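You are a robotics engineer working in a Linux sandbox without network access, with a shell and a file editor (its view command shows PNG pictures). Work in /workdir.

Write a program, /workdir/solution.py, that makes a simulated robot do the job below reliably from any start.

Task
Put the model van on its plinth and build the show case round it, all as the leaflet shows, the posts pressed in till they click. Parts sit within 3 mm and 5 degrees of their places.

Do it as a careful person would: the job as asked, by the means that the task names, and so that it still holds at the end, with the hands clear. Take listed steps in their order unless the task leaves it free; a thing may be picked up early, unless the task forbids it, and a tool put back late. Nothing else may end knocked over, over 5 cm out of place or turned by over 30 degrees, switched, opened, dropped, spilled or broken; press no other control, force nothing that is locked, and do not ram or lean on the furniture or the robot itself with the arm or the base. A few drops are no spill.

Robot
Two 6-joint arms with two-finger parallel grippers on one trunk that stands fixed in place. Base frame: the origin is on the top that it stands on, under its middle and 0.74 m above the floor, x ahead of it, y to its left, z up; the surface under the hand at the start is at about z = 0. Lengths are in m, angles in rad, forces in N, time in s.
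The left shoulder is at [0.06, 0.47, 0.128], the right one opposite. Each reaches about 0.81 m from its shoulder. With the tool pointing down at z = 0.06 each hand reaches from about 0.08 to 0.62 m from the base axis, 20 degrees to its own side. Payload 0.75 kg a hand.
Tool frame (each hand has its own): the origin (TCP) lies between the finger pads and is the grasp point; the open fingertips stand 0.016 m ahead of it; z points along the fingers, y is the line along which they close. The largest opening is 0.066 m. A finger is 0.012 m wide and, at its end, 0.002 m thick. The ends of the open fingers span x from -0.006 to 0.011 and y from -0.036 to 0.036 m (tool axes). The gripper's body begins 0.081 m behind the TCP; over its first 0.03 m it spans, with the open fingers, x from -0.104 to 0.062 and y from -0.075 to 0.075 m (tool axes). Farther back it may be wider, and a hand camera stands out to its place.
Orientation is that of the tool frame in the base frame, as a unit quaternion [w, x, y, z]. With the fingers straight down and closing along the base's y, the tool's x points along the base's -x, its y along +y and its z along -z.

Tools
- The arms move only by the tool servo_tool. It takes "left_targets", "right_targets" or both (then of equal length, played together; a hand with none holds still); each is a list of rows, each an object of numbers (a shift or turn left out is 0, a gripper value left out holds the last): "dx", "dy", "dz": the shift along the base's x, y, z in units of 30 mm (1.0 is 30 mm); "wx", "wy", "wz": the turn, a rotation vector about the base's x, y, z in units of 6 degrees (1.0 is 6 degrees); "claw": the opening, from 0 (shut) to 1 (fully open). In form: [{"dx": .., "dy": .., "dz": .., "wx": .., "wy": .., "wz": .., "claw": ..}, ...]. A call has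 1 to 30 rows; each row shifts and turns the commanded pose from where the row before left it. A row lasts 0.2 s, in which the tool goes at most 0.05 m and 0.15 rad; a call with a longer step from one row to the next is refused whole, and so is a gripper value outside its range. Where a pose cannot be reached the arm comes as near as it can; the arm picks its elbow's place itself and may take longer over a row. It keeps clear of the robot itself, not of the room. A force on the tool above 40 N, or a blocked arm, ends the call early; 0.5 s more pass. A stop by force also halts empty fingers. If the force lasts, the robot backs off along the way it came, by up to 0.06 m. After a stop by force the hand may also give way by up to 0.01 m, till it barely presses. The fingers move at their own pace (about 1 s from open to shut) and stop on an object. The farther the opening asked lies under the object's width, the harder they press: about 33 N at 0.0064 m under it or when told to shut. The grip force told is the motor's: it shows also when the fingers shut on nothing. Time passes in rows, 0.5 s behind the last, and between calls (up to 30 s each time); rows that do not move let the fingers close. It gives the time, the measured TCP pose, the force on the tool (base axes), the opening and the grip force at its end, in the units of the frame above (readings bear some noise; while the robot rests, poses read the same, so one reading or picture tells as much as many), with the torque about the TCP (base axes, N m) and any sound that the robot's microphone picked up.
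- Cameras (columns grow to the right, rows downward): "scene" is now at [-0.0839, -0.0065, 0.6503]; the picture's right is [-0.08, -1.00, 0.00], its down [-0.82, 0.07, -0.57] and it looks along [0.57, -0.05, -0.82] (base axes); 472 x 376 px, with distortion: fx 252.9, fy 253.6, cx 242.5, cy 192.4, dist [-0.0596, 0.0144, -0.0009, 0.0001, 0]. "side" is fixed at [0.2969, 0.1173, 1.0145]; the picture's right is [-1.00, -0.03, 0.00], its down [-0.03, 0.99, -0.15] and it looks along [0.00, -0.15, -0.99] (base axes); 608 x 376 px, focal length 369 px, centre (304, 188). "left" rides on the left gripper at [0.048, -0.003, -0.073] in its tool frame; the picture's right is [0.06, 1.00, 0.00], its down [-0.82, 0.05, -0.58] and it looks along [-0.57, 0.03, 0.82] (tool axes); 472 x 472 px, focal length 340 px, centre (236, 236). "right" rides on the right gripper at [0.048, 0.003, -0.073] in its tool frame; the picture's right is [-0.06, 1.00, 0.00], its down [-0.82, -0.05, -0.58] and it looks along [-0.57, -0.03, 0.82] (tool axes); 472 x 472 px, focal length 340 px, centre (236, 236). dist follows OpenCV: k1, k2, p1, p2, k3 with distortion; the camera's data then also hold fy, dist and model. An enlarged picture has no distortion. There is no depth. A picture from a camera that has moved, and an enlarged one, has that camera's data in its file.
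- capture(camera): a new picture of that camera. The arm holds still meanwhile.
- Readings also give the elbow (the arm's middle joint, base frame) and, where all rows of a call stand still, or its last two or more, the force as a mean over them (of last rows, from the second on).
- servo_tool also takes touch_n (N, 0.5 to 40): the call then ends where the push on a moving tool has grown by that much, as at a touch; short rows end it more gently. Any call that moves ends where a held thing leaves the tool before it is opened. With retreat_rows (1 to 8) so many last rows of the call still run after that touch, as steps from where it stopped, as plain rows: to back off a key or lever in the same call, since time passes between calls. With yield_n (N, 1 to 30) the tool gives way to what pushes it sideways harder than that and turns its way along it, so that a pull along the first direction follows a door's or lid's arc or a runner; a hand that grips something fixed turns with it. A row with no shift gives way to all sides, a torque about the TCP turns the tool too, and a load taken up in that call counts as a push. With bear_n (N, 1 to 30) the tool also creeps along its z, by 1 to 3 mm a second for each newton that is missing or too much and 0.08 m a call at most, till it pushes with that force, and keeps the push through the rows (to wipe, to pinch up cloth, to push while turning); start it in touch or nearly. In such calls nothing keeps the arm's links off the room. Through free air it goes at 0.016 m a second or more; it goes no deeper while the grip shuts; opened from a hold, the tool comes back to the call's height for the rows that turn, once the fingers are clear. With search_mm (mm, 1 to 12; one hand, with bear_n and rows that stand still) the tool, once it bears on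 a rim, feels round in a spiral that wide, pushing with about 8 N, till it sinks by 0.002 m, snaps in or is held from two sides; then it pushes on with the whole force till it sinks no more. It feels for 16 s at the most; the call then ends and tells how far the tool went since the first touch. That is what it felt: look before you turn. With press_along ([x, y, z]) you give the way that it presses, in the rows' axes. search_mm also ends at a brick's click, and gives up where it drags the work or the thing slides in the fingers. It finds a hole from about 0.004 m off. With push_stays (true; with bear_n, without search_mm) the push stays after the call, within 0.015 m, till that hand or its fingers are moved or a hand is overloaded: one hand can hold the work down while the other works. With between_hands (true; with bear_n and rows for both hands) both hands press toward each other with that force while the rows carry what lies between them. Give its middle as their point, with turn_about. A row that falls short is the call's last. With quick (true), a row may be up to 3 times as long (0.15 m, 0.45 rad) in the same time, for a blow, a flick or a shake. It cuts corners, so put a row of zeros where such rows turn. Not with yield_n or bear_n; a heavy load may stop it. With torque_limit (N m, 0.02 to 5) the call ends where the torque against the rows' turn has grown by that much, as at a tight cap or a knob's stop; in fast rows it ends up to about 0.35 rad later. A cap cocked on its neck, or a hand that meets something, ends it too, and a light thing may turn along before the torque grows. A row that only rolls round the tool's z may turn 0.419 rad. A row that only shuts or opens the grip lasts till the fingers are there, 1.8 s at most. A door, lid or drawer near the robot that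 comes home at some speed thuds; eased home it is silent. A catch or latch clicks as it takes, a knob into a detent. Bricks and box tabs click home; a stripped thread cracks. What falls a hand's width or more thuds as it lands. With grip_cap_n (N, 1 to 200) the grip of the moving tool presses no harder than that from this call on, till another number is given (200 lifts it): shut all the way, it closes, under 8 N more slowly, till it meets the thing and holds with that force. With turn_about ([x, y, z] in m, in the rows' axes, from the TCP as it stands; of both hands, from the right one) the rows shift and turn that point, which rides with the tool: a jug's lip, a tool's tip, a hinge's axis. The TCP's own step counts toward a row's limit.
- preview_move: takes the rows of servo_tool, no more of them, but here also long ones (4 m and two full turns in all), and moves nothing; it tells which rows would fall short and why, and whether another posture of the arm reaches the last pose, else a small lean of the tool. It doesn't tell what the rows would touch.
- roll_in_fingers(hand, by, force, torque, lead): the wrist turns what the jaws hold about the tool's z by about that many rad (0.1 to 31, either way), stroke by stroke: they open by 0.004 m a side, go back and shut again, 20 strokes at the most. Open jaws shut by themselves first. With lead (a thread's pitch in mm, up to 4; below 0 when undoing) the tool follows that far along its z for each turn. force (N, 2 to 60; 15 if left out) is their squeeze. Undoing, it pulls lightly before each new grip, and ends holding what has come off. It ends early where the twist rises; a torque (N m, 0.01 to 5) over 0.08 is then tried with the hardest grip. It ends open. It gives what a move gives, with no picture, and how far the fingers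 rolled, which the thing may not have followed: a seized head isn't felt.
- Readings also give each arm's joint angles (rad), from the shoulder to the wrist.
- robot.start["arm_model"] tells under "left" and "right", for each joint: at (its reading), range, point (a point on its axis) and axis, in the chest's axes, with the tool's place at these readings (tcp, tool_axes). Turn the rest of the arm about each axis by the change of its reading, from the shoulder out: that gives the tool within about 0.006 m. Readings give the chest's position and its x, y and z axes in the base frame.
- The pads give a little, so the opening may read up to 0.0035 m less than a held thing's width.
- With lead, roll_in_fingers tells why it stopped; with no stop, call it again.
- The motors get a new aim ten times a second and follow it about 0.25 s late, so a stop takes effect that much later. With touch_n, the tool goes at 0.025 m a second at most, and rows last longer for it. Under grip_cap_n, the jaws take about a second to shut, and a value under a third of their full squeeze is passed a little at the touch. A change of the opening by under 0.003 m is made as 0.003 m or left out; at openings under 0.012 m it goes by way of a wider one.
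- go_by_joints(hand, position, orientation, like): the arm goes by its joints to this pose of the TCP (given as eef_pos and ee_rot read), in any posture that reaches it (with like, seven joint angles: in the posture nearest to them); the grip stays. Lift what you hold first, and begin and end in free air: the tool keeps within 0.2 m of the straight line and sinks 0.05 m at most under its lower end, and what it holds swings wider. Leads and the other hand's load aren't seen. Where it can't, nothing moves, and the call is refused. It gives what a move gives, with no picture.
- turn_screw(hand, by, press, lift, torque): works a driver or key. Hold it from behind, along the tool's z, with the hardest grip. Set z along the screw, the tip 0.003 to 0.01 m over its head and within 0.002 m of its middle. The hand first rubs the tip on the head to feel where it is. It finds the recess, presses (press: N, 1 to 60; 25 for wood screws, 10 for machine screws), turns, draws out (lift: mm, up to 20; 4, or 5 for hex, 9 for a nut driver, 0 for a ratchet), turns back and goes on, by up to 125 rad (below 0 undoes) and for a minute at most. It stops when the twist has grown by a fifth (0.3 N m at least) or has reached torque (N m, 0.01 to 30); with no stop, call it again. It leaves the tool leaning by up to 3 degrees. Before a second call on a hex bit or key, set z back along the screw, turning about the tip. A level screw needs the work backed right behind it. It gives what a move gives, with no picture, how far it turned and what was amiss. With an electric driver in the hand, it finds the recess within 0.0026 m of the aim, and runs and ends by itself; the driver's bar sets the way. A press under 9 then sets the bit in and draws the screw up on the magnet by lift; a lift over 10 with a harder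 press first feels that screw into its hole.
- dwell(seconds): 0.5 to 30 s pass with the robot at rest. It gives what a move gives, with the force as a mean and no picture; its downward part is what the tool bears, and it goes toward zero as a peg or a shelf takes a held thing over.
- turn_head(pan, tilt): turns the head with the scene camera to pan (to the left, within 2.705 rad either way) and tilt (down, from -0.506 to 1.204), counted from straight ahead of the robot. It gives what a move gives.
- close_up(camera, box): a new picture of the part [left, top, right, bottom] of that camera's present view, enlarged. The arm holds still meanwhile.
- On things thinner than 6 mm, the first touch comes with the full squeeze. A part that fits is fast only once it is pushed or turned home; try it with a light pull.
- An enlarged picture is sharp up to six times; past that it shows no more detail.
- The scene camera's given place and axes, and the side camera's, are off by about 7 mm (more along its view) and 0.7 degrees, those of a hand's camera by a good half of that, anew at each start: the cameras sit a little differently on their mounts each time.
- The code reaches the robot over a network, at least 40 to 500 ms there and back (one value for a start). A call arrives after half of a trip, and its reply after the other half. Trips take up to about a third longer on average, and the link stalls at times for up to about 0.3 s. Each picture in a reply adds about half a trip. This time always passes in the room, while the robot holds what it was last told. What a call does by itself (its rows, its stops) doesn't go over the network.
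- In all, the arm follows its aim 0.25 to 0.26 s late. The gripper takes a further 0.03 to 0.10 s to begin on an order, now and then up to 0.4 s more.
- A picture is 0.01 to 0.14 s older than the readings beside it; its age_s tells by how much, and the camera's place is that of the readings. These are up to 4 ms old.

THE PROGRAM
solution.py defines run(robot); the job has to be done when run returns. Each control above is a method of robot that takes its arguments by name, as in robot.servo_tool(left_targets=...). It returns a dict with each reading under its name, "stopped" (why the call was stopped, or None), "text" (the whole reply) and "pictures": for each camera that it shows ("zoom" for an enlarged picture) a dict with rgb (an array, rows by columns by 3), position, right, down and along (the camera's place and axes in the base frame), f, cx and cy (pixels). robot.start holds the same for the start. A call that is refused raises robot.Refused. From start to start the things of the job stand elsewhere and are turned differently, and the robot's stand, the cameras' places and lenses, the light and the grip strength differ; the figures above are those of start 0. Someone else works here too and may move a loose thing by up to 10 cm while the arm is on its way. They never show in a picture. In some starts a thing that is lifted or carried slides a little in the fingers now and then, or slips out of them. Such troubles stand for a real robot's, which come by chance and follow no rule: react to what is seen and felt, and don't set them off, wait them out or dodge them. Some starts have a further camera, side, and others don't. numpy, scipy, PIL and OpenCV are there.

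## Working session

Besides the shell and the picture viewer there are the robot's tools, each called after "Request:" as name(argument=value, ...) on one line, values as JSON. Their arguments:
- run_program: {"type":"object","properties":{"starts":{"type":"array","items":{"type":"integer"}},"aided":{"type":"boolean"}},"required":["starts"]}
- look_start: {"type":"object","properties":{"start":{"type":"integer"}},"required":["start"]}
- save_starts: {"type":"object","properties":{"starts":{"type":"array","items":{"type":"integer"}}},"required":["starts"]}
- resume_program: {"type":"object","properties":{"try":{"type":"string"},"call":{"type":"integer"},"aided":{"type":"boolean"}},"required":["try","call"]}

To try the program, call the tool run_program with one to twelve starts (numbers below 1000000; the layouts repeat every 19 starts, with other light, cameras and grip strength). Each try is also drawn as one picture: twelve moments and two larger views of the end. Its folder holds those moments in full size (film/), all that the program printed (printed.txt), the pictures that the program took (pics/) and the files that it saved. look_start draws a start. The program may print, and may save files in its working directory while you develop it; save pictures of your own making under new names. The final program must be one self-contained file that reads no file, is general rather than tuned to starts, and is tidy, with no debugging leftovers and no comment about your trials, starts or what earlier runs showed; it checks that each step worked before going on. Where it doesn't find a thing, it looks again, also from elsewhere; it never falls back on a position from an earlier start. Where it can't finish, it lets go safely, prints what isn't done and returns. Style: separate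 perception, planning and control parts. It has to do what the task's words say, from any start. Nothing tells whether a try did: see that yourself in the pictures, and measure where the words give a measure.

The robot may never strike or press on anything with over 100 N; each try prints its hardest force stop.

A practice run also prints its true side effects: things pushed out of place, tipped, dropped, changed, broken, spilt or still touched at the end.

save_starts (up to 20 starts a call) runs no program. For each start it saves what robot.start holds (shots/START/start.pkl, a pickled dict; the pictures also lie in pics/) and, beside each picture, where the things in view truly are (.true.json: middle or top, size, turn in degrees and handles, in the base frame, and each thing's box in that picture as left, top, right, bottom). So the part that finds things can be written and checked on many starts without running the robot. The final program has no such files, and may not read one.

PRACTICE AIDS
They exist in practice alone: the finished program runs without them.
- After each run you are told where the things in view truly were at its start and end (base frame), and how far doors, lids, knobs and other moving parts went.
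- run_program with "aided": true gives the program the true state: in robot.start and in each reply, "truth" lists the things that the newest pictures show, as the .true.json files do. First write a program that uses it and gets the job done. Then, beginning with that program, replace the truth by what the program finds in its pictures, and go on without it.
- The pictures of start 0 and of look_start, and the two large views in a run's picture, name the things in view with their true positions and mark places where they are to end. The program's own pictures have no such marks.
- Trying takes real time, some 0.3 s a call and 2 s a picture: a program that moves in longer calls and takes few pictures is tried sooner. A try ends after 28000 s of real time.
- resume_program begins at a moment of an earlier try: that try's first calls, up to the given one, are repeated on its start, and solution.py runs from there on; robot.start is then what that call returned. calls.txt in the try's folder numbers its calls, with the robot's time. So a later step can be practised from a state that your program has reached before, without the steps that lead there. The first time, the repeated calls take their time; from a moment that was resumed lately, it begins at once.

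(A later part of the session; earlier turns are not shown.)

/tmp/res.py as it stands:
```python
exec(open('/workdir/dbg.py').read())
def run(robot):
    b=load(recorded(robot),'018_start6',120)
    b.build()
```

```bash
cd /workdir && ls && wc -l src/*.py && cat build.py && cat x2.py && cat res.sh
```

```text
__pycache__
bp.py
build.py
cal_arm.py
cal_b.py
cal_b2.py
cal_f.py
cal_lid.py
cal_step.py
cal_van.py
calib.py
cams.pkl
cams2.pkl
dbg.py
dev.py
e4.py
ed.py
exp_head.py
fr.py
hs.py
ideal.py
lk
lk.py
mont.py
mt.py
nom.py
old
ov_van.py
pics
plan3.py
plm.sh
plot.py
pr.py
rec.py
rect.py
replay.py
res.sh
rnd.py
rp
rp19
runs
scanp.py
scanq.py
shapes_dev.py
shares.py
shots
slips.py
sm.sh
snapf.py
solution.py
src
src_v19
src_v21
start0
summ.py
t1.py
t2.py
t3.py
t_kin.py
tq.py
x1.py
x2.py
x3.py
x4.py
  154 src/a_geom.py
  295 src/b_model.py
  317 src/c_track.py
  420 src/d_see.py
  209 src/e_plan.py
  157 src/f_arm.py
  238 src/g_job.py
 1790 total
import glob,sys
def source(): return ''.join(open(f).read() for f in sorted(glob.glob('/workdir/src/*.py')))
if __name__=='__main__':
    s=source()
    if len(sys.argv)>1: s+='\n\n'+open(sys.argv[1]).read()
    open('/workdir/solution.py','w').write(s); compile(s,'solution.py','exec'); print(len(s.split('\n')),'lines')
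exec(open('/workdir/dbg.py').read())
#!/bin/bash
# res.sh RUN CALL : builds a solution.py that resumes from a saved state
cat > /tmp/res.py <<EOF
exec(open('/workdir/dbg.py').read())
def run(robot):
    b=load(recorded(robot),'$1',$2)
    ${3:-b.build()}
EOF
python build.py /tmp/res.py
```

```bash
cd /workdir && cat src/a_geom.py src/b_model.py
```

```text
"""Puts the model van on its plinth and builds the show case round it.

Parts of this file:
  geometry    poses and the arms' kinematics
  models      shapes of the kit's parts and of the hand
  perception  fits those shapes to the edges in the pictures
  planning    picks hand, grasp and route for each part
  control     moves the arms and carries out the leaflet's steps

World poses are 4 x 4 matrices in the board's frame: the origin lies on the table under the
plinth's middle, x points away from the name plate, y to the left, z up.
"""
import collections
import contextlib
import itertools
import math
import re
from typing import NamedTuple

import cv2
import numpy as np
from scipy.ndimage import gaussian_filter1d, maximum_filter1d
from scipy.spatial import ConvexHull
from scipy.spatial.transform import Rotation

MM = 1e-3
DEG = np.pi / 180
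UP = np.array([0.0, 0.0, 1.0])


# ======================================================================================
# Geometry
# ======================================================================================

def turn(vector):
    return cv2.Rodrigues(np.asarray(vector, float))[0]


def about_y(angle):
    c, s = math.cos(angle), math.sin(angle)
    return np.array([[c, 0, s], [0, 1, 0], [-s, 0, c]])


def about_z(angle):
    c, s = math.cos(angle), math.sin(angle)
    return np.array([[c, -s, 0], [s, c, 0], [0, 0, 1]])


def turn_vector(rot):
    return Rotation.from_matrix(rot).as_rotvec()


def pose(position=(0, 0, 0), rot=None):
    T = np.eye(4)
    T[:3, 3] = position
    if rot is not None:
        T[:3, :3] = rot
    return T


def flat_pose(x, y, z, yaw=0.0):
    return pose((x, y, z), about_z(yaw))


def inverse(T):
    return pose(-T[:3, :3].T @ T[:3, 3], T[:3, :3].T)


def apply(T, points):
    return np.asarray(points, float) @ T[:3, :3].T + T[:3, 3]


def shifted(T, shift):
    return pose(T[:3, 3] + shift, T[:3, :3])


def raised(T, height):
    return shifted(T, (0, 0, height))


def nudged(T, step):
    """T shifted by step[:3] and turned about its own origin by step[3:], in the outer axes."""
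    return pose(T[:3, 3] + step[:3], turn(step[3:]) @ T[:3, :3])


def gap(goal, T):
    """The step that nudges T to goal."""
    return np.r_[goal[:3, 3] - T[:3, 3], turn_vector(goal[:3, :3] @ T[:3, :3].T)]


def local_step(step):
    return pose(step[:3], turn(step[3:]))


def cross_matrix(v):
    return np.array([[0, -v[2], v[1]], [v[2], 0, -v[0]], [-v[1], v[0], 0]])


def nearest_rotation(matrix):
    u, _, vt = np.linalg.svd(matrix)
    return u @ vt


def yaw_of(T):
    return np.arctan2(T[1, 0] - T[0, 1], T[0, 0] + T[1, 1])


def lean_of(T):
    return np.arccos(np.clip(T[2, 2], -1, 1))


def norm(v):
    return float(np.linalg.norm(v))


def spread(shift, angle):
    """Six standard deviations, from a shift's and a turn's (one number or three each)."""
    return np.r_[np.broadcast_to(shift, 3), np.broadcast_to(angle, 3)].astype(float)


class Kinematics:
    """An arm in the base frame. Its joints: waist, shoulder, elbow, forearm roll, wrist bend, wrist roll."""

    def __init__(self, model, chest):
        self.shoulder, elbow, wrist = (np.array(model["point"])[k] + chest for k in (1, 3, 5))
        self.lengths = norm(elbow - self.shoulder), norm(wrist - elbow), norm(model["tcp"] + chest - wrist)

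    def chain(self, q):
        """The frames of upper arm, forearm and tool, each with its z along the link."""
        upper = pose(self.shoulder, about_z(q[0]) @ about_y(q[1]))
        fore = upper @ pose((0, 0, self.lengths[0]), about_y(q[2]) @ about_z(q[3]))
        wrist = fore @ pose((0, 0, self.lengths[1]), about_y(q[4]) @ about_z(q[5]))
        return upper, fore, wrist @ pose((0, 0, self.lengths[2]))

    def forward(self, q):
        return self.chain(q)[2]

    def jacobian(self, q):
        upper, fore, tool = self.chain(q)
        wrist = apply(fore, (0, 0, self.lengths[1]))
        points = np.array([self.shoulder, self.shoulder, fore[:3, 3], wrist, wrist, wrist])
        axes = np.array([UP, upper[:3, 1], upper[:3, 1], fore[:3, 2], fore[:3, 1], tool[:3, 2]])
        return np.vstack([np.cross(axes, tool[:3, 3] - points).T, axes.T])

    def solve(self, tool):
        """The joint angles with the elbow up; out of reach, those of the stretched arm."""
        upper, fore, hand = self.lengths
        x, y, z = tool[:3, 3] - hand * tool[:3, 2] - self.shoulder
        elbow = math.acos(max(-1, min(1, (x * x + y * y + z * z - upper ** 2 - fore ** 2) / (2 * upper * fore))))
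        shoulder = math.atan2(math.hypot(x, y), z) - math.atan2(fore * math.sin(elbow), upper + fore * math.cos(elbow))
        waist = math.atan2(y, x)
        rest = (about_z(waist) @ about_y(shoulder + elbow)).T @ tool[:3, :3]
        return np.array([waist, shoulder, elbow, math.atan2(rest[1, 2], rest[0, 2]),
                         math.acos(max(-1, min(1, rest[2, 2]))), math.atan2(rest[2, 1], -rest[2, 0])])


# ======================================================================================
# Models
# ======================================================================================

MATERIALS = {
    "room": (190, 165, 125), "mat": (150, 185, 220), "rim": (70, 55, 35), "paper": (215, 215, 210),
    "walnut": (112, 78, 58), "walnut side": (55, 45, 42), "hole": (45, 30, 22),
    "beech": (205, 168, 115), "beech side": (115, 92, 55), "post": (24, 27, 32), "finger": (48, 46, 43),
    "frame": (76, 80, 72), "frame side": (34, 38, 34), "teal": (32, 105, 100), "cream": (225, 217, 203),
    "tyre": (22, 22, 24), "hub": (160, 175, 190), "brass": (140, 98, 18), "glass": (120, 145, 150),
    "hidden": (0, 0, 0),
}
MATERIAL = {name: k for k, name in enumerate(MATERIALS)}
COLOURS = np.array(list(MATERIALS.values()), float)


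def edge_tables():
    """For each pair of materials: the direction of the change in colour, and how far to trust it."""
    change = COLOURS[None] - COLOURS[:, None]
    grey = change.mean(2, keepdims=True)
    contrast = grey + 2.5 * (change - grey)
    contrast /= np.linalg.norm(contrast, axis=2, keepdims=True) + 1e-9
    trust = (np.linalg.norm(change, axis=2) > 45).astype(float)
    for first, second, value in (
            ("room", "beech", 0), ("room", "beech side", 0), ("room", "cream", 0), ("paper", "mat", 0),
            ("walnut side", "mat", 0.15), ("beech side", "mat", 0.15), ("walnut side", "walnut", 0),
            ("rim", "room", 0.1), ("hole", "walnut", 0.3), ("frame", "post", 0.3), ("frame", "tyre", 0.3),
            ("frame", "frame side", 0.3), ("frame", "walnut side", 0), ("frame", "teal", 0.3),
            ("frame side", "walnut", 0.5), ("glass", "mat", 0), ("hidden", None, 0)):
        rows, columns = MATERIAL[first], slice(None) if second is None else MATERIAL[second]
        trust[rows, columns] = trust[columns, rows] = value
    return contrast, trust


CONTRAST, EDGE_TRUST = edge_tables()


class Solid:
    """A convex solid round some corners (mm); side is the material of the faces that don't look up."""

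    def __init__(self, corners, material, side=None, traced=True):
        self.corners = np.asarray(corners, float) * MM
        hull = ConvexHull(self.corners)
        planes, face = np.unique(np.round(hull.equations, 6) + 0.0, axis=0, return_inverse=True)
        self.normals, self.offsets = planes[:, :3], -planes[:, 3]
        self.materials = MATERIAL[material], MATERIAL[side or material]
        pairs = {tuple(sorted(np.delete(simplex, k))) for i, simplex in enumerate(hull.simplices) for k in range(3)
                 if face[i] != face[hull.neighbors[i, k]]}
        self.lines = self.corners[np.array(sorted(pairs))] if traced and material != "hidden" else np.zeros((0, 2, 3))


class Shape:
    """Solids for looking at, lines to trace besides their edges, and eight-cornered blocks to keep clear of."""

    def __init__(self, solids, bulk=None, lines=()):
        self.solids = solids
        self.lines = np.concatenate([solid.lines for solid in solids] + [np.reshape(lines, (-1, 2, 3)) * MM])
        self.bulk = np.array([solid.corners for solid in solids]) if bulk is None else np.array(bulk, float) * MM
        corners = self.bulk.reshape(-1, 3)
        self.middle = (corners.min(0) + corners.max(0)) / 2


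class Frame:
    """A pose that may ride on another frame."""

    def __init__(self, T, parent=None):
        self.parent, self.local = parent, np.array(T)

    @property
    def T(self):
        return self.local if self.parent is None else self.parent.T @ self.local

    @T.setter
    def T(self, T):
        self.local = T if self.parent is None else inverse(self.parent.T) @ T

    def rides_on(self, frame):
        return self is frame or (self.parent is not None and self.parent.rides_on(frame))

    def attach(self, parent):
        T, self.parent = self.T, parent
        self.T = T


class Body(Frame):
    def __init__(self, name, shape, T, parent=None):
        super().__init__(T, parent)
        self.name, self.shape = name, shape

    def bulk(self, T=None):
        return apply(self.T if T is None else T, self.shape.bulk)

    def corners(self, T=None):
        return self.bulk(T).reshape(-1, 3)

    def middle(self):
        return apply(self.T, self.shape.middle)


def block(xs, ys, zs):
    return np.array(list(itertools.product(xs, ys, zs)), float)


def slab(x, y, half_x, half_y, zs):
    return block((x - half_x, x + half_x), (y - half_y, y + half_y), zs)


def rounded(half_x, rear, front, z, radius):
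    """The corners of a level rectangle with rounded corners."""
    return [(side * (half_x - a), y, z) for side in (-1, 1)
            for a, b in ((0, radius), (0.3 * radius, 0.3 * radius), (radius, 0)) for y in (rear + b, front - b)]


def circle(radius, count):
    return [(radius * math.cos(a), radius * math.sin(a)) for a in np.arange(count) * 2 * np.pi / count]


# The kit's measures, in millimetres.
MAT_TOP, PLINTH_TOP, RACK_FLOOR, SOCKET_FLOOR, CASE_TOP = 8, 28, 9, 18, 89
SOCKETS = ((45, -80), (-45, -80), (45, 80), (-45, 80))
POST_RACK = ((90, 161), (90, 211), (90, 261), (90, 311))
LONG_RACKS, SHORT_RACKS = ((30, -236), (115, -236)), ((-58, -178), (-58, -300))
LONG_HALF, SHORT_HALF, PANE_HEIGHT, POST_HEIGHT = 75.4, 40.4, 60.4, 72


def board_shape():
    racks = [slab(90, 236, 13.95, 91.9, (MAT_TOP, 19))]
    racks += [slab(x, y, 8.92, half + 6.45, (MAT_TOP, 21))
              for places, half in ((LONG_RACKS, LONG_HALF), (SHORT_RACKS, SHORT_HALF)) for x, y in places]
    return Shape([Solid(slab(20, 0, 144.8, 369.7, (0, MAT_TOP)), "mat", "rim")]
                 + [Solid(rack, "beech", "beech side") for rack in racks])


def plinth_shape():
    body = slab(0, 0, 58.9, 93.9, (MAT_TOP, PLINTH_TOP))
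    holes = [Solid(slab(x, y, 7.55, 7.55, (PLINTH_TOP - 1, PLINTH_TOP + 0.002)), "hole") for x, y in SOCKETS]
    return Shape([Solid(body, "walnut", "walnut side")] + holes, [body])


def leaflet_shape():
    sheet = [(x + behind, y, z) for x, z in ((0, 1), (152, 264)) for y in (-210, 210) for behind in (0, 2)]
    return Shape([Solid(sheet, "paper")])


def post_shape():
    """A foot, and on it a core with four ribs; the grooves between them widen at the top."""
    ribs = [np.vstack([block((2 * a, 6.88 * a), (2 * b, 6.88 * b), (11, POST_HEIGHT - 4)),
                       block((3.25 * a, 6.88 * a), (3.25 * b, 6.88 * b), (POST_HEIGHT,))])
            for a in (-1, 1) for b in (-1, 1)]
    trunk = [slab(0, 0, 6.88, 6.88, (0, 11)), slab(0, 0, 3.25, 3.25, (11, POST_HEIGHT))]
    return Shape([Solid(corners, "post") for corners in trunk + ribs], [slab(0, 0, 7, 7, (0, POST_HEIGHT))])


def pane_shape(half):
    """The dark frame that runs round inside the glass."""
    bars = (((-half, half), (1.5, 4)), ((-half, half), (57.1, 59.5)),
            ((-half, 4.4 - half), (1.5, 59.5)), ((half - 4.4, half), (1.5, 59.5)))
    return Shape([Solid(block((-1.6, 1.6), ys, zs), "frame", "frame side") for ys, zs in bars],
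                 [slab(0, 0, 1.5, half, (0, PANE_HEIGHT))])


def lid_shape():
    frame = slab(0, 0, 56.1, 91.1, (0, 9.5))
    knob = [(x, y, z) for radius, z in ((7.5, 9.5), (9.2, 27), (8.7, 29.5)) for x, y in circle(radius, 16)]
    return Shape([Solid(frame, "walnut", "walnut side"), Solid(slab(0, 0, 36.6, 71.6, (8.5, 9.502)), "glass"),
                  Solid(knob, "brass")], [frame, slab(0, 0, 9, 9, (9.5, 30))])


def van_shape():
    """The van with its bonnet toward y and its origin on the ground between the wheels."""
    body = rounded(22.9, -59.2, 57.7, 7.7, 2) + rounded(22.9, -59.2, 57.7, 23.3, 2) + rounded(22.9, -59.2, 49.2, 28, 2)
    cabin = rounded(21.5, -58.4, 28.1, 28, 3) + rounded(21.5, -55.6, 20.1, 44.4, 3) + rounded(19.4, -53.5, 18, 46.5, 3)
    screen = [(x, y - inset, z) for x in (-17.6, 17.6) for y, z in ((28.12, 28), (21.24, 42.1)) for inset in (0, 1)]
    solids = [Solid(body, "teal"), Solid(cabin, "cream"), Solid(screen, "tyre")]
    solids += [Solid(slab(0, y, 21, 2, (7, 12)), "hidden") for y in (-60, 59)]
    for side in (-1, 1):
        window = ((-5.1, 29.5), (22.4, 29.5), (-5.1, 41.5), (16.6, 41.5))
        solids.append(Solid([(side * x, y, z) for x in (20.5, 21.51) for y, z in window], "tyre"))
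        for axle in (-35.1, 35.1):
            for radius, xs, material in ((9.1, (17, 23.95), "tyre"), (6.3, (23, 23.96), "hub")):
                solids.append(Solid([(side * x, axle + y, 9.3 + z) for x in xs for y, z in circle(radius, 12)], material))
    return Shape(solids, [block((-24, 24), (-62, 60), (0, 28)), block((-21.5, 21.5), (-58, 28), (28, 47))])


def finger_shape(side):
    """A finger in the hand's frame, with the hand shut."""
    tip = np.array([(7.9, 0, 14.4), (-2.04, 0, 14.4), (7.9, 1.7, 14.4), (-2.04, 1.7, 14.4)]) * (1, side, 1)
    base = np.array([(31.5, 6.6, -50), (-25.65, 6.6, -50), (20.35, 30.8, -50), (-14.5, 30.8, -50)]) * (1, side, 1)
    slant = base - tip
    return Shape([Solid(np.vstack([tip, tip + 1.27 * slant]), "finger", traced=False)],
                 lines=[tip[:2], (tip[1], tip[1] + 0.6 * slant[1]), (tip[2], tip[2] + 0.4 * slant[2])])


def hidden_shape(*blocks):
    return Shape([Solid(corners, "hidden") for corners in blocks])


BOARD, PLINTH, LEAFLET = board_shape(), plinth_shape(), leaflet_shape()
FINGERS = {side: finger_shape(side) for side in (-1, 1)}
PALM = hidden_shape(block((-35, 35), (-75, 75), (-115, -81)), block((-104, -30), (-28, 28), (-135, -81)),
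                    block((30, 62), (-22, 22), (-115, -78)), block((-40, 35), (-40, 40), (-235, -115)))
UPPER_ARM, FOREARM = hidden_shape(slab(-10, 0, 55, 45, (0, 330))), hidden_shape(slab(0, 0, 32, 42, (-30, 320)))


class Kind(NamedTuple):
    """A kind of part. It is gripped across its x, or at any of turns equal steps round its z."""
    name: str
    shape: Shape
    colours: tuple      # the materials to find it by, the most telling first
    likeness: int       # how many turns round z leave it the same
    turns: int
    width: float        # between the pads
    opening: float      # of the fingers round it
    grip_height: float
    grip_offsets: tuple
    depth: float        # how far it sinks into its place


VAN = Kind("van", van_shape(), ("teal", "cream"), 1, 2, 45 * MM, 62 * MM, 30 * MM, (-5 * MM,), 2 * MM)
POST = Kind("post", post_shape(), ("post",), 4, 4, 14 * MM, 30 * MM, 59 * MM, (0,), 10 * MM)
LONG_PANE = Kind("long pane", pane_shape(LONG_HALF), ("frame",), 2, 2, 3 * MM, 16 * MM, 49 * MM, (0,), 61 * MM)
SHORT_PANE = Kind("short pane", pane_shape(SHORT_HALF), ("frame",), 2, 2, 3 * MM, 16 * MM, 49 * MM,
                  (0, -15 * MM, 15 * MM), 61 * MM)
LID = Kind("lid", lid_shape(), ("walnut", "brass"), 2, 24, 18 * MM, 40 * MM, 28 * MM, (0,), 4 * MM)


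class Part(Body):
    def __init__(self, kind, T, parent=None):
        super().__init__(kind.name, kind.shape, T, parent)
        self.kind, self.installed, self.grip = kind, False, None

    def drift(self):
        """How far the part lies off its planned grip, in the hand's axes."""
        return gap(self.local @ self.grip, pose())

    def between_pads(self):
        """Its pose in the hand as the pads set it: straight between them, unless it is plainly wedged askew."""
        if norm(self.drift()[[3, 5]]) > 4 * DEG:
            return self.local
        return local_step(self.drift() * (1, 0, 1, 0, 1, 0)) @ inverse(self.grip)


def spot(x, y, z, yaw=0.0):
    return flat_pose(x * MM, y * MM, z * MM, yaw)


class Place(Frame):
    """Where the leaflet wants a part, on the plinth."""

    def __init__(self, name, kind, T, plinth):
        super().__init__(T, plinth)
        self.name, self.kind, self.part, self.clicked = name, kind, None, False

    def done(self):
        return self.part is not None and (self.clicked or self.kind is not POST)


CORNERS = ("back right", "front right", "back left", "front left")
LEAFLET_ORDER = ([("van", VAN, spot(0, 1, PLINTH_TOP - 2))]
                 + [(f"{corner} post", POST, spot(x, y, SOCKET_FLOOR)) for corner, (x, y) in zip(CORNERS, SOCKETS)]
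                 + [("back pane", LONG_PANE, spot(45, 0, PLINTH_TOP)),
                    ("left pane", SHORT_PANE, spot(0, 80, PLINTH_TOP, 90 * DEG)),
                    ("right pane", SHORT_PANE, spot(0, -80, PLINTH_TOP, 90 * DEG)),
                    ("front pane", LONG_PANE, spot(-45, 0, PLINTH_TOP)),
                    ("lid", LID, spot(0, 0, CASE_TOP - 4))])


class Bench:
    """What is believed to be where."""

    def __init__(self):
        self.board = Body("board", BOARD, pose())
        self.plinth = Body("plinth", PLINTH, pose(), self.board)
        self.fixtures = [self.board, self.plinth]
        self.parts = [Part(kind, spot(x, y, RACK_FLOOR), self.board) for kind, places in (
            (POST, POST_RACK), (LONG_PANE, LONG_RACKS), (SHORT_PANE, SHORT_RACKS)) for x, y in places]
        self.places = [Place(*step, self.plinth) for step in LEAFLET_ORDER]

    def loose(self, kind):
        return [part for part in self.parts if part.kind is kind and not part.installed]

    def next_place(self):
        return next((place for place in self.places if not place.done()), None)

    def bodies(self):
        return self.fixtures + self.parts

    def floor(self, point):
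        """The height of the plinth, the mat or the table under a point."""
        for corners in (self.plinth.corners(), self.board.bulk()[0]):
            if (point[:2] > corners.min(0)[:2]).all() and (point[:2] < corners.max(0)[:2]).all():
                return corners[:, 2].max()
        return 0.0
```

```bash
cd /workdir && cat src/c_track.py
```

```text
# ======================================================================================
# Perception: fitting the models to pictures
# ======================================================================================

class View:
    """A picture without distortion, and the frame of the camera that took it."""

    def __init__(self, picture, camera):
        self.rgb = picture["rgb"].astype(np.float32)
        self.f = float(picture["f"])
        self.centre = np.array([picture["cx"], picture["cy"]], float) - 0.5
        self.size = np.array(self.rgb.shape[1::-1])
        self.camera = camera

    def pixels(self, points):
        return points[..., :2] / points[..., 2:] * self.f + self.centre

    def project(self, points):
        return self.pixels(apply(inverse(self.camera.T), points))

    def mask(self, blocks, grown=0):
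        """Which pixels the blocks cover."""
        mask = np.zeros(self.size[::-1], np.uint8)
        for corners in blocks:
            seen = apply(inverse(self.camera.T), corners)
            if seen[:, 2].max() > 20 * MM:
                seen[:, 2] = seen[:, 2].clip(20 * MM)
                cv2.fillConvexPoly(mask, cv2.convexHull(np.rint(self.pixels(seen)).astype(np.int32)), 1)
        return cv2.dilate(mask, np.ones((2 * grown + 1,) * 2)) > 0

    def rays(self, pixels):
        return np.c_[(pixels - self.centre) / self.f, np.ones(len(pixels))]

    def shows(self, pixels, margin=0):
        return ((pixels >= margin) & (pixels <= self.size - 1 - margin)).all(-1)

    def colours(self, pixels):
        grid = pixels.astype(np.float32).reshape(len(pixels), -1, 2)
        found = cv2.remap(self.rgb, grid[..., 0], grid[..., 1], cv2.INTER_LINEAR, borderMode=cv2.BORDER_REPLICATE)
        return found.reshape(pixels.shape[:-1] + (3,))


def stated_camera(picture):
    axes = np.array([picture["right"], picture["down"], picture["along"]], float).T
    return pose(picture["position"], nearest_rotation(axes))


def cast(view, bodies, pixels):
    """For each pixel, of the nearest modelled surface: depth, body's index, material and how squarely it's seen."""
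    rays = view.rays(pixels)
    depth, owner, material = np.full(len(rays), np.inf), np.full(len(rays), -1), np.zeros(len(rays), int)
    facing, to_camera = np.ones(len(rays)), inverse(view.camera.T)
    for index, body in enumerate(bodies):
        T = to_camera @ body.T
        origin, local = inverse(T)[:3, 3], rays @ T[:3, :3]
        for solid in body.shape.solids:
            corners = apply(T, solid.corners)
            if corners[:, 2].max() < 5 * MM:
                continue
            chosen = np.arange(len(rays))
            if corners[:, 2].min() > 2 * MM:
                outline = view.pixels(corners)
                chosen = np.flatnonzero(((pixels >= outline.min(0)) & (pixels <= outline.max(0))).all(1))
            if not len(chosen):
                continue
            slope = local[chosen] @ solid.normals.T
            reach = (solid.offsets - solid.normals @ origin) / np.where(np.abs(slope) < 1e-12, 1e-12, slope)
            entering = np.where(slope < 0, reach, -np.inf)
            near, far = entering.max(1), np.where(slope < 0, np.inf, reach).min(1)
            hit = (near < far) & (near > 0) & (near < depth[chosen])
            chosen = chosen[hit]
            depth[chosen], owner[chosen] = near[hit], index
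            face = entering[hit].argmax(1)
            material[chosen] = np.where(solid.normals[face] @ body.T[2, :3] > 0.5, *solid.materials)
            facing[chosen] = -slope[hit, face]
    return depth, owner, material, facing


class Edges:
    """Points on the visible model edges of some bodies in one view, with the contrast across each."""

    def __init__(self, view, bodies, wanted, spacing=5.0, band=2.0):
        self.view, self.bodies = view, bodies
        parts = [self.sample(index, spacing) for index, body in enumerate(bodies) if body in wanted]
        self.body, self.line, self.point, self.direction = (np.concatenate(column) for column in zip(*parts))
        self.project()
        if not len(self.body):
            self.contrast, self.weight = np.zeros((0, 3)), np.zeros(0)
            return
        sides = np.array([-band, -0.05, 0.05, band])
        probes = self.pixel[:, None] + sides[:, None] * self.normal[:, None]
        depth, owner, material, facing = (a.reshape(-1, 4) for a in cast(view, bodies, probes.reshape(-1, 2)))
        own = (owner[:, 1:3] == self.body[:, None]) & (np.abs(depth[:, 1:3] - self.seen[:, 2:]) < 1.5 * MM)
        open_view = depth[:, 1:3].min(1) > self.seen[:, 2] - 1.5 * MM
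        trust = EDGE_TRUST[material[:, 1], material[:, 2]]
        clean = (material[:, 0] == material[:, 1]) & (material[:, 3] == material[:, 2])
        self.contrast, self.weight = CONTRAST[material[:, 1], material[:, 2]], trust
        mirroring = (np.isin(material, (MATERIAL["post"], MATERIAL["frame side"])) & (facing < 0.2)).any(1)
        self.keep(own.any(1) & open_view & clean & ~mirroring & (trust > 0))

    def sample(self, index, spacing):
        body = self.bodies[index]
        lines = body.shape.lines
        ends = apply(inverse(self.view.camera.T) @ body.T, lines)
        depth = np.maximum(ends[..., 2], 15 * MM)
        length = np.linalg.norm(np.diff(ends[..., :2] / depth[..., None], axis=1)[:, 0], axis=1) * self.view.f
        count = np.where(ends[..., 2].max(1) > 15 * MM, np.minimum(np.round(length / spacing), 400), 0).astype(int)
        line = np.repeat(np.arange(len(lines)), count)
        share = (np.arange(len(line)) - np.repeat(np.cumsum(count) - count, count) + 0.5) / count[line]
        share = share * depth[line, 0] / (share * depth[line, 0] + (1 - share) * depth[line, 1])
        seen = ends[line, 0] + share[:, None] * (ends[line, 1] - ends[line, 0])
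        inside = seen[:, 2] > 15 * MM
        inside[inside] = self.view.shows(self.view.pixels(seen[inside]), 4)
        line, share = line[inside], share[inside]
        span = lines[line, 1] - lines[line, 0]
        return (np.full(len(line), index), line + 1000 * index, lines[line, 0] + share[:, None] * span,
                span / np.linalg.norm(span, axis=1)[:, None])

    def keep(self, chosen):
        for name, value in list(vars(self).items()):
            if isinstance(value, np.ndarray):
                setattr(self, name, value[chosen])

    def project(self):
        poses = np.array([body.T for body in self.bodies])[self.body]
        camera = self.view.camera.T
        self.world = np.einsum("nij,nj->ni", poses[:, :3, :3], self.point) + poses[:, :3, 3]
        self.seen = (self.world - camera[:3, 3]) @ camera[:3, :3]
        self.pixel = self.view.pixels(self.seen)
        along = np.einsum("nij,nj->ni", poses[:, :3, :3], self.direction) @ camera[:3, :3]
        tangent = along[:, :2] - self.seen[:, :2] * along[:, 2:] / self.seen[:, 2:]
        tangent /= np.linalg.norm(tangent, axis=1)[:, None] + 1e-12
        self.normal = np.c_[-tangent[:, 1], tangent[:, 0]]

    def slopes(self, free):
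        """How far each point moves across its edge, in pixels, for a step of each free frame."""
        depth = self.seen[:, 2:]
        pull = np.c_[self.normal, -(self.normal * self.seen[:, :2]).sum(1) / depth[:, 0]] * self.view.f / depth
        pull = pull @ self.view.camera.T[:3, :3].T
        slopes = np.zeros((len(pull), 6 * len(free)))
        for k, frame in enumerate(free):
            moves = np.array([body.rides_on(frame) for body in self.bodies], float)[self.body]
            moves -= self.view.camera.rides_on(frame)
            slopes[:, 6 * k:6 * k + 6] = moves[:, None] * np.c_[pull, np.cross(self.world - frame.T[:3, 3], pull)]
        return slopes

    def scan(self, reach):
        """Reads the picture across each edge: the expected contrast's strength, by offset."""
        step = 0.5 if reach < 12 else 1.0
        self.offsets = tuple(np.arange(-np.ceil(reach) - 2, np.ceil(reach) + 2.01, step))
        self.anchor = self.pixel.copy()
        if not len(self.body):
            self.strength = self.rise = np.zeros((0, len(self.offsets)))
            return
        tangent = np.c_[self.normal[:, 1], -self.normal[:, 0]]
        grid = (self.pixel[:, None, None] + np.array(self.offsets)[:, None, None] * self.normal[:, None, None]
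                + np.arange(-1.5, 2)[:, None] * tangent[:, None, None])
        colours = self.view.colours(grid).mean(2)
        self.rise = gaussian_filter1d(np.einsum("nsc,nc->ns", colours, self.contrast), 0.8 / step, order=1) / step
        level = gaussian_filter1d(colours.mean(2), 2.0 / step) + 20
        self.strength = np.where(self.view.shows(grid[:, :, 1], 1), self.rise / level, 0)

    def support(self):
        """Each offset's vote for being the edge, between 0 and 1."""
        return np.clip((self.strength - FAINT_EDGE) / (CLEAR_EDGE - FAINT_EDGE), 0, 1) ** 0.5 * (
            self.strength / (maximum_filter1d(self.strength, 7, axis=1) + 1e-9)).clip(0, 1) ** 2

    def match(self, reach):
        """Picks for each point the likeliest edge within reach pixels, to a fraction of a pixel."""
        self.scan(reach)
        offsets, rise = np.array(self.offsets), self.rise
        peak = np.zeros(rise.shape, bool)
        peak[:, 1:-1] = (rise[:, 1:-1] >= rise[:, :-2]) & (rise[:, 1:-1] > rise[:, 2:])
        merit = np.where(peak & (np.abs(offsets) <= reach), self.strength, 0) * np.exp(-(offsets / reach) ** 2)
        best, rows = np.clip(merit.argmax(1), 1, len(offsets) - 2), np.arange(len(rise))
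        left, mid, right = (rise[rows, best + k] for k in (-1, 0, 1))
        self.target = offsets[best] + (offsets[1] - offsets[0]) * np.clip(
            0.5 * (right - left) / (2 * mid - left - right + 1e-9), -1, 1)
        strength = np.where(merit.max(1, initial=0) > 0, self.strength[rows, best], 0)
        self.quality = np.clip((strength - FAINT_EDGE) / (CLEAR_EDGE - FAINT_EDGE), 0, 1)

    def misses(self):
        return self.target - ((self.pixel - self.anchor) * self.normal).sum(1)

    def line_counts(self):
        _, line, count = np.unique(self.line, return_inverse=True, return_counts=True)
        return count[line]

    def agreement(self):
        """The weight of the points that lie on an edge of the picture, that of all, and their number."""
        weight = self.weight / np.sqrt(self.line_counts() + 3)
        tolerance = 1.0 + 0.2 * MM * self.view.f / self.seen[:, 2]
        return weight @ ((self.quality > 0.1) & (np.abs(self.misses()) < tolerance)), weight.sum(), self.weight.sum()


FAINT_EDGE, CLEAR_EDGE = 0.012, 0.06
CHANCE = np.random.default_rng(0)


class Belief:
    """What is known of a frame's pose before a fit: it lies at mean in the frame anchor (or the world)."""

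    def __init__(self, frame, deviation, anchor=None, mean=None, axes=None):
        self.frame, self.anchor = frame, anchor
        self.mean = inverse(self.origin()) @ frame.T if mean is None else mean
        deviation = np.asarray(deviation, float)
        self.root = np.diag(1 / deviation) if deviation.ndim == 1 else np.linalg.inv(np.linalg.cholesky(deviation))
        if axes is not None:
            self.root = self.root @ np.kron(np.eye(2), axes.T)

    def origin(self):
        return np.eye(4) if self.anchor is None else self.anchor.T

    def rows(self, free):
        origin = self.origin()
        root = self.root @ np.kron(np.eye(2), origin[:3, :3].T)
        slopes = np.zeros((6, 6 * len(free)))
        for k, frame in enumerate(free):
            moves = float(self.frame.rides_on(frame)) - float(self.anchor is not None and self.anchor.rides_on(frame))
            block = np.eye(6)
            block[:3, 3:] = -cross_matrix(self.frame.T[:3, 3] - frame.T[:3, 3])
            slopes[:, 6 * k:6 * k + 6] = moves * block
        return root @ slopes, root @ gap(origin @ self.mean, self.frame.T)


class Fit:
    """Moves the frames that the beliefs name until the bodies' edges lie on those of the views."""

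    def __init__(self, views, bodies, wanted, beliefs):
        self.views, self.bodies, self.wanted, self.beliefs = views, bodies, wanted, beliefs
        self.free = list(dict.fromkeys(belief.frame for belief in beliefs))
        self.edges, self.covariance = [], None

    def prior(self):
        slopes, misses = zip(*(belief.rows(self.free) for belief in self.beliefs))
        return np.vstack(slopes), np.concatenate(misses)

    def step(self, step):
        for k, frame in enumerate(self.free):
            frame.T = nudged(frame.T, step[6 * k:6 * k + 6])

    def search(self, scales=(1.0, 1.0, 0.4)):
        """Votes over the whole range that the beliefs allow; for starts that are many pixels off."""
        for scale in scales:
            prior, prior_miss = self.prior()
            root = np.linalg.cholesky(np.linalg.inv(prior.T @ prior)) * scale
            tables = []
            for view in self.views:
                edges = Edges(view, self.bodies, self.wanted, spacing=6.0)
                if len(edges.body) > 4:
                    edges.keep(CHANCE.permutation(len(edges.body))[:350])
                    slopes = edges.slopes(self.free) @ root
                    edges.scan(np.clip(3.2 * np.percentile(np.linalg.norm(slopes, axis=1), 80), 12, 90))
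                    tables.append((slopes, edges.support(), edges.weight))
            if not tables:
                return self
            widest = max(np.percentile(np.linalg.norm(slopes, axis=1), 70) for slopes, _, _ in tables)
            crowd, tolerance = CHANCE.standard_normal((2500, len(root))) * 1.1, max(widest / 5, 1.5)
            crowd[0] = 0
            own_axes = np.linalg.solve(root, np.eye(len(root), 3) @ self.free[0].T[:3, :3]).T
            sweeps = np.vstack([np.outer(np.linspace(-4, 4, 81), axis / norm(axis)) for axis in own_axes])
            for _ in range(8):
                score = -1.0 * (((crowd @ (prior @ root).T) - prior_miss) ** 2).sum(1)
                for slopes, support, weight in tables:
                    score += self.votes(crowd @ slopes.T, support, tolerance) @ weight
                best = crowd[np.argsort(-score)[:40]]
                pairs = CHANCE.integers(0, len(best), (3, 900))
                crowd = np.vstack([best, best[0] + sweeps,
                                   best[pairs[0] // 2] + 0.5 * (best[pairs[1]] - best[pairs[2]])
                                   + 0.02 * CHANCE.standard_normal((900, len(root)))])
                tolerance = max(tolerance * 0.7, 1.2)
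            self.step(root @ best[0])
        return self

    @staticmethod
    def votes(shifts, support, tolerance):
        table = gaussian_filter1d(maximum_filter1d(support, 2 * int(tolerance) + 1, axis=1), tolerance / 2, axis=1)
        table -= table.mean(1, keepdims=True)
        table[:, [0, -1]] = 0
        index = np.clip(np.rint(shifts + table.shape[1] // 2), 0, table.shape[1] - 1).astype(int)
        return table[np.arange(len(table)), index]

    def refine(self, reaches=(6, 3, 2)):
        for reach in reaches:
            self.edges = [Edges(view, self.bodies, self.wanted, spacing=4.0) for view in self.views]
            for edges in self.edges:
                edges.match(reach)
            for cut in (reach, 0.6 * reach, 0.4 * reach, 0.4 * reach):
                slopes, misses = self.prior()
                hessian, gradient = slopes.T @ slopes, slopes.T @ misses
                for edges in self.edges:
                    slopes, misses, weight = edges.slopes(self.free), edges.misses(), self.weights(edges, cut)
                    hessian += slopes.T @ (slopes * weight[:, None])
                    gradient += slopes.T @ (misses * weight)
                self.covariance = np.linalg.inv(hessian)
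                self.step(self.covariance @ gradient)
                for edges in self.edges:
                    edges.project()
        return self

    @staticmethod
    def weights(edges, cut):
        """Points of one line share that line's error, so together they count for little more than one."""
        scale = edges.view.f / edges.seen[:, 2]
        weight = edges.weight * edges.quality / (1 + (edges.misses() / (cut * 0.5 + 0.05 * MM * scale)) ** 2) ** 2
        return weight / (0.3 ** 2 + edges.line_counts() * (0.08 ** 2 + (0.04 * MM * scale) ** 2))

    def agreement(self):
        """The share of the model's edges that were found, with short ones counting more, and the number of points."""
        found, total, count = np.sum([edges.agreement() for edges in self.edges], axis=0)
        return float(found / max(total, 1e-9)), float(count)

    def uncertainty(self, frame):
        k = 6 * self.free.index(frame)
        return self.covariance[k:k + 6, k:k + 6]
```

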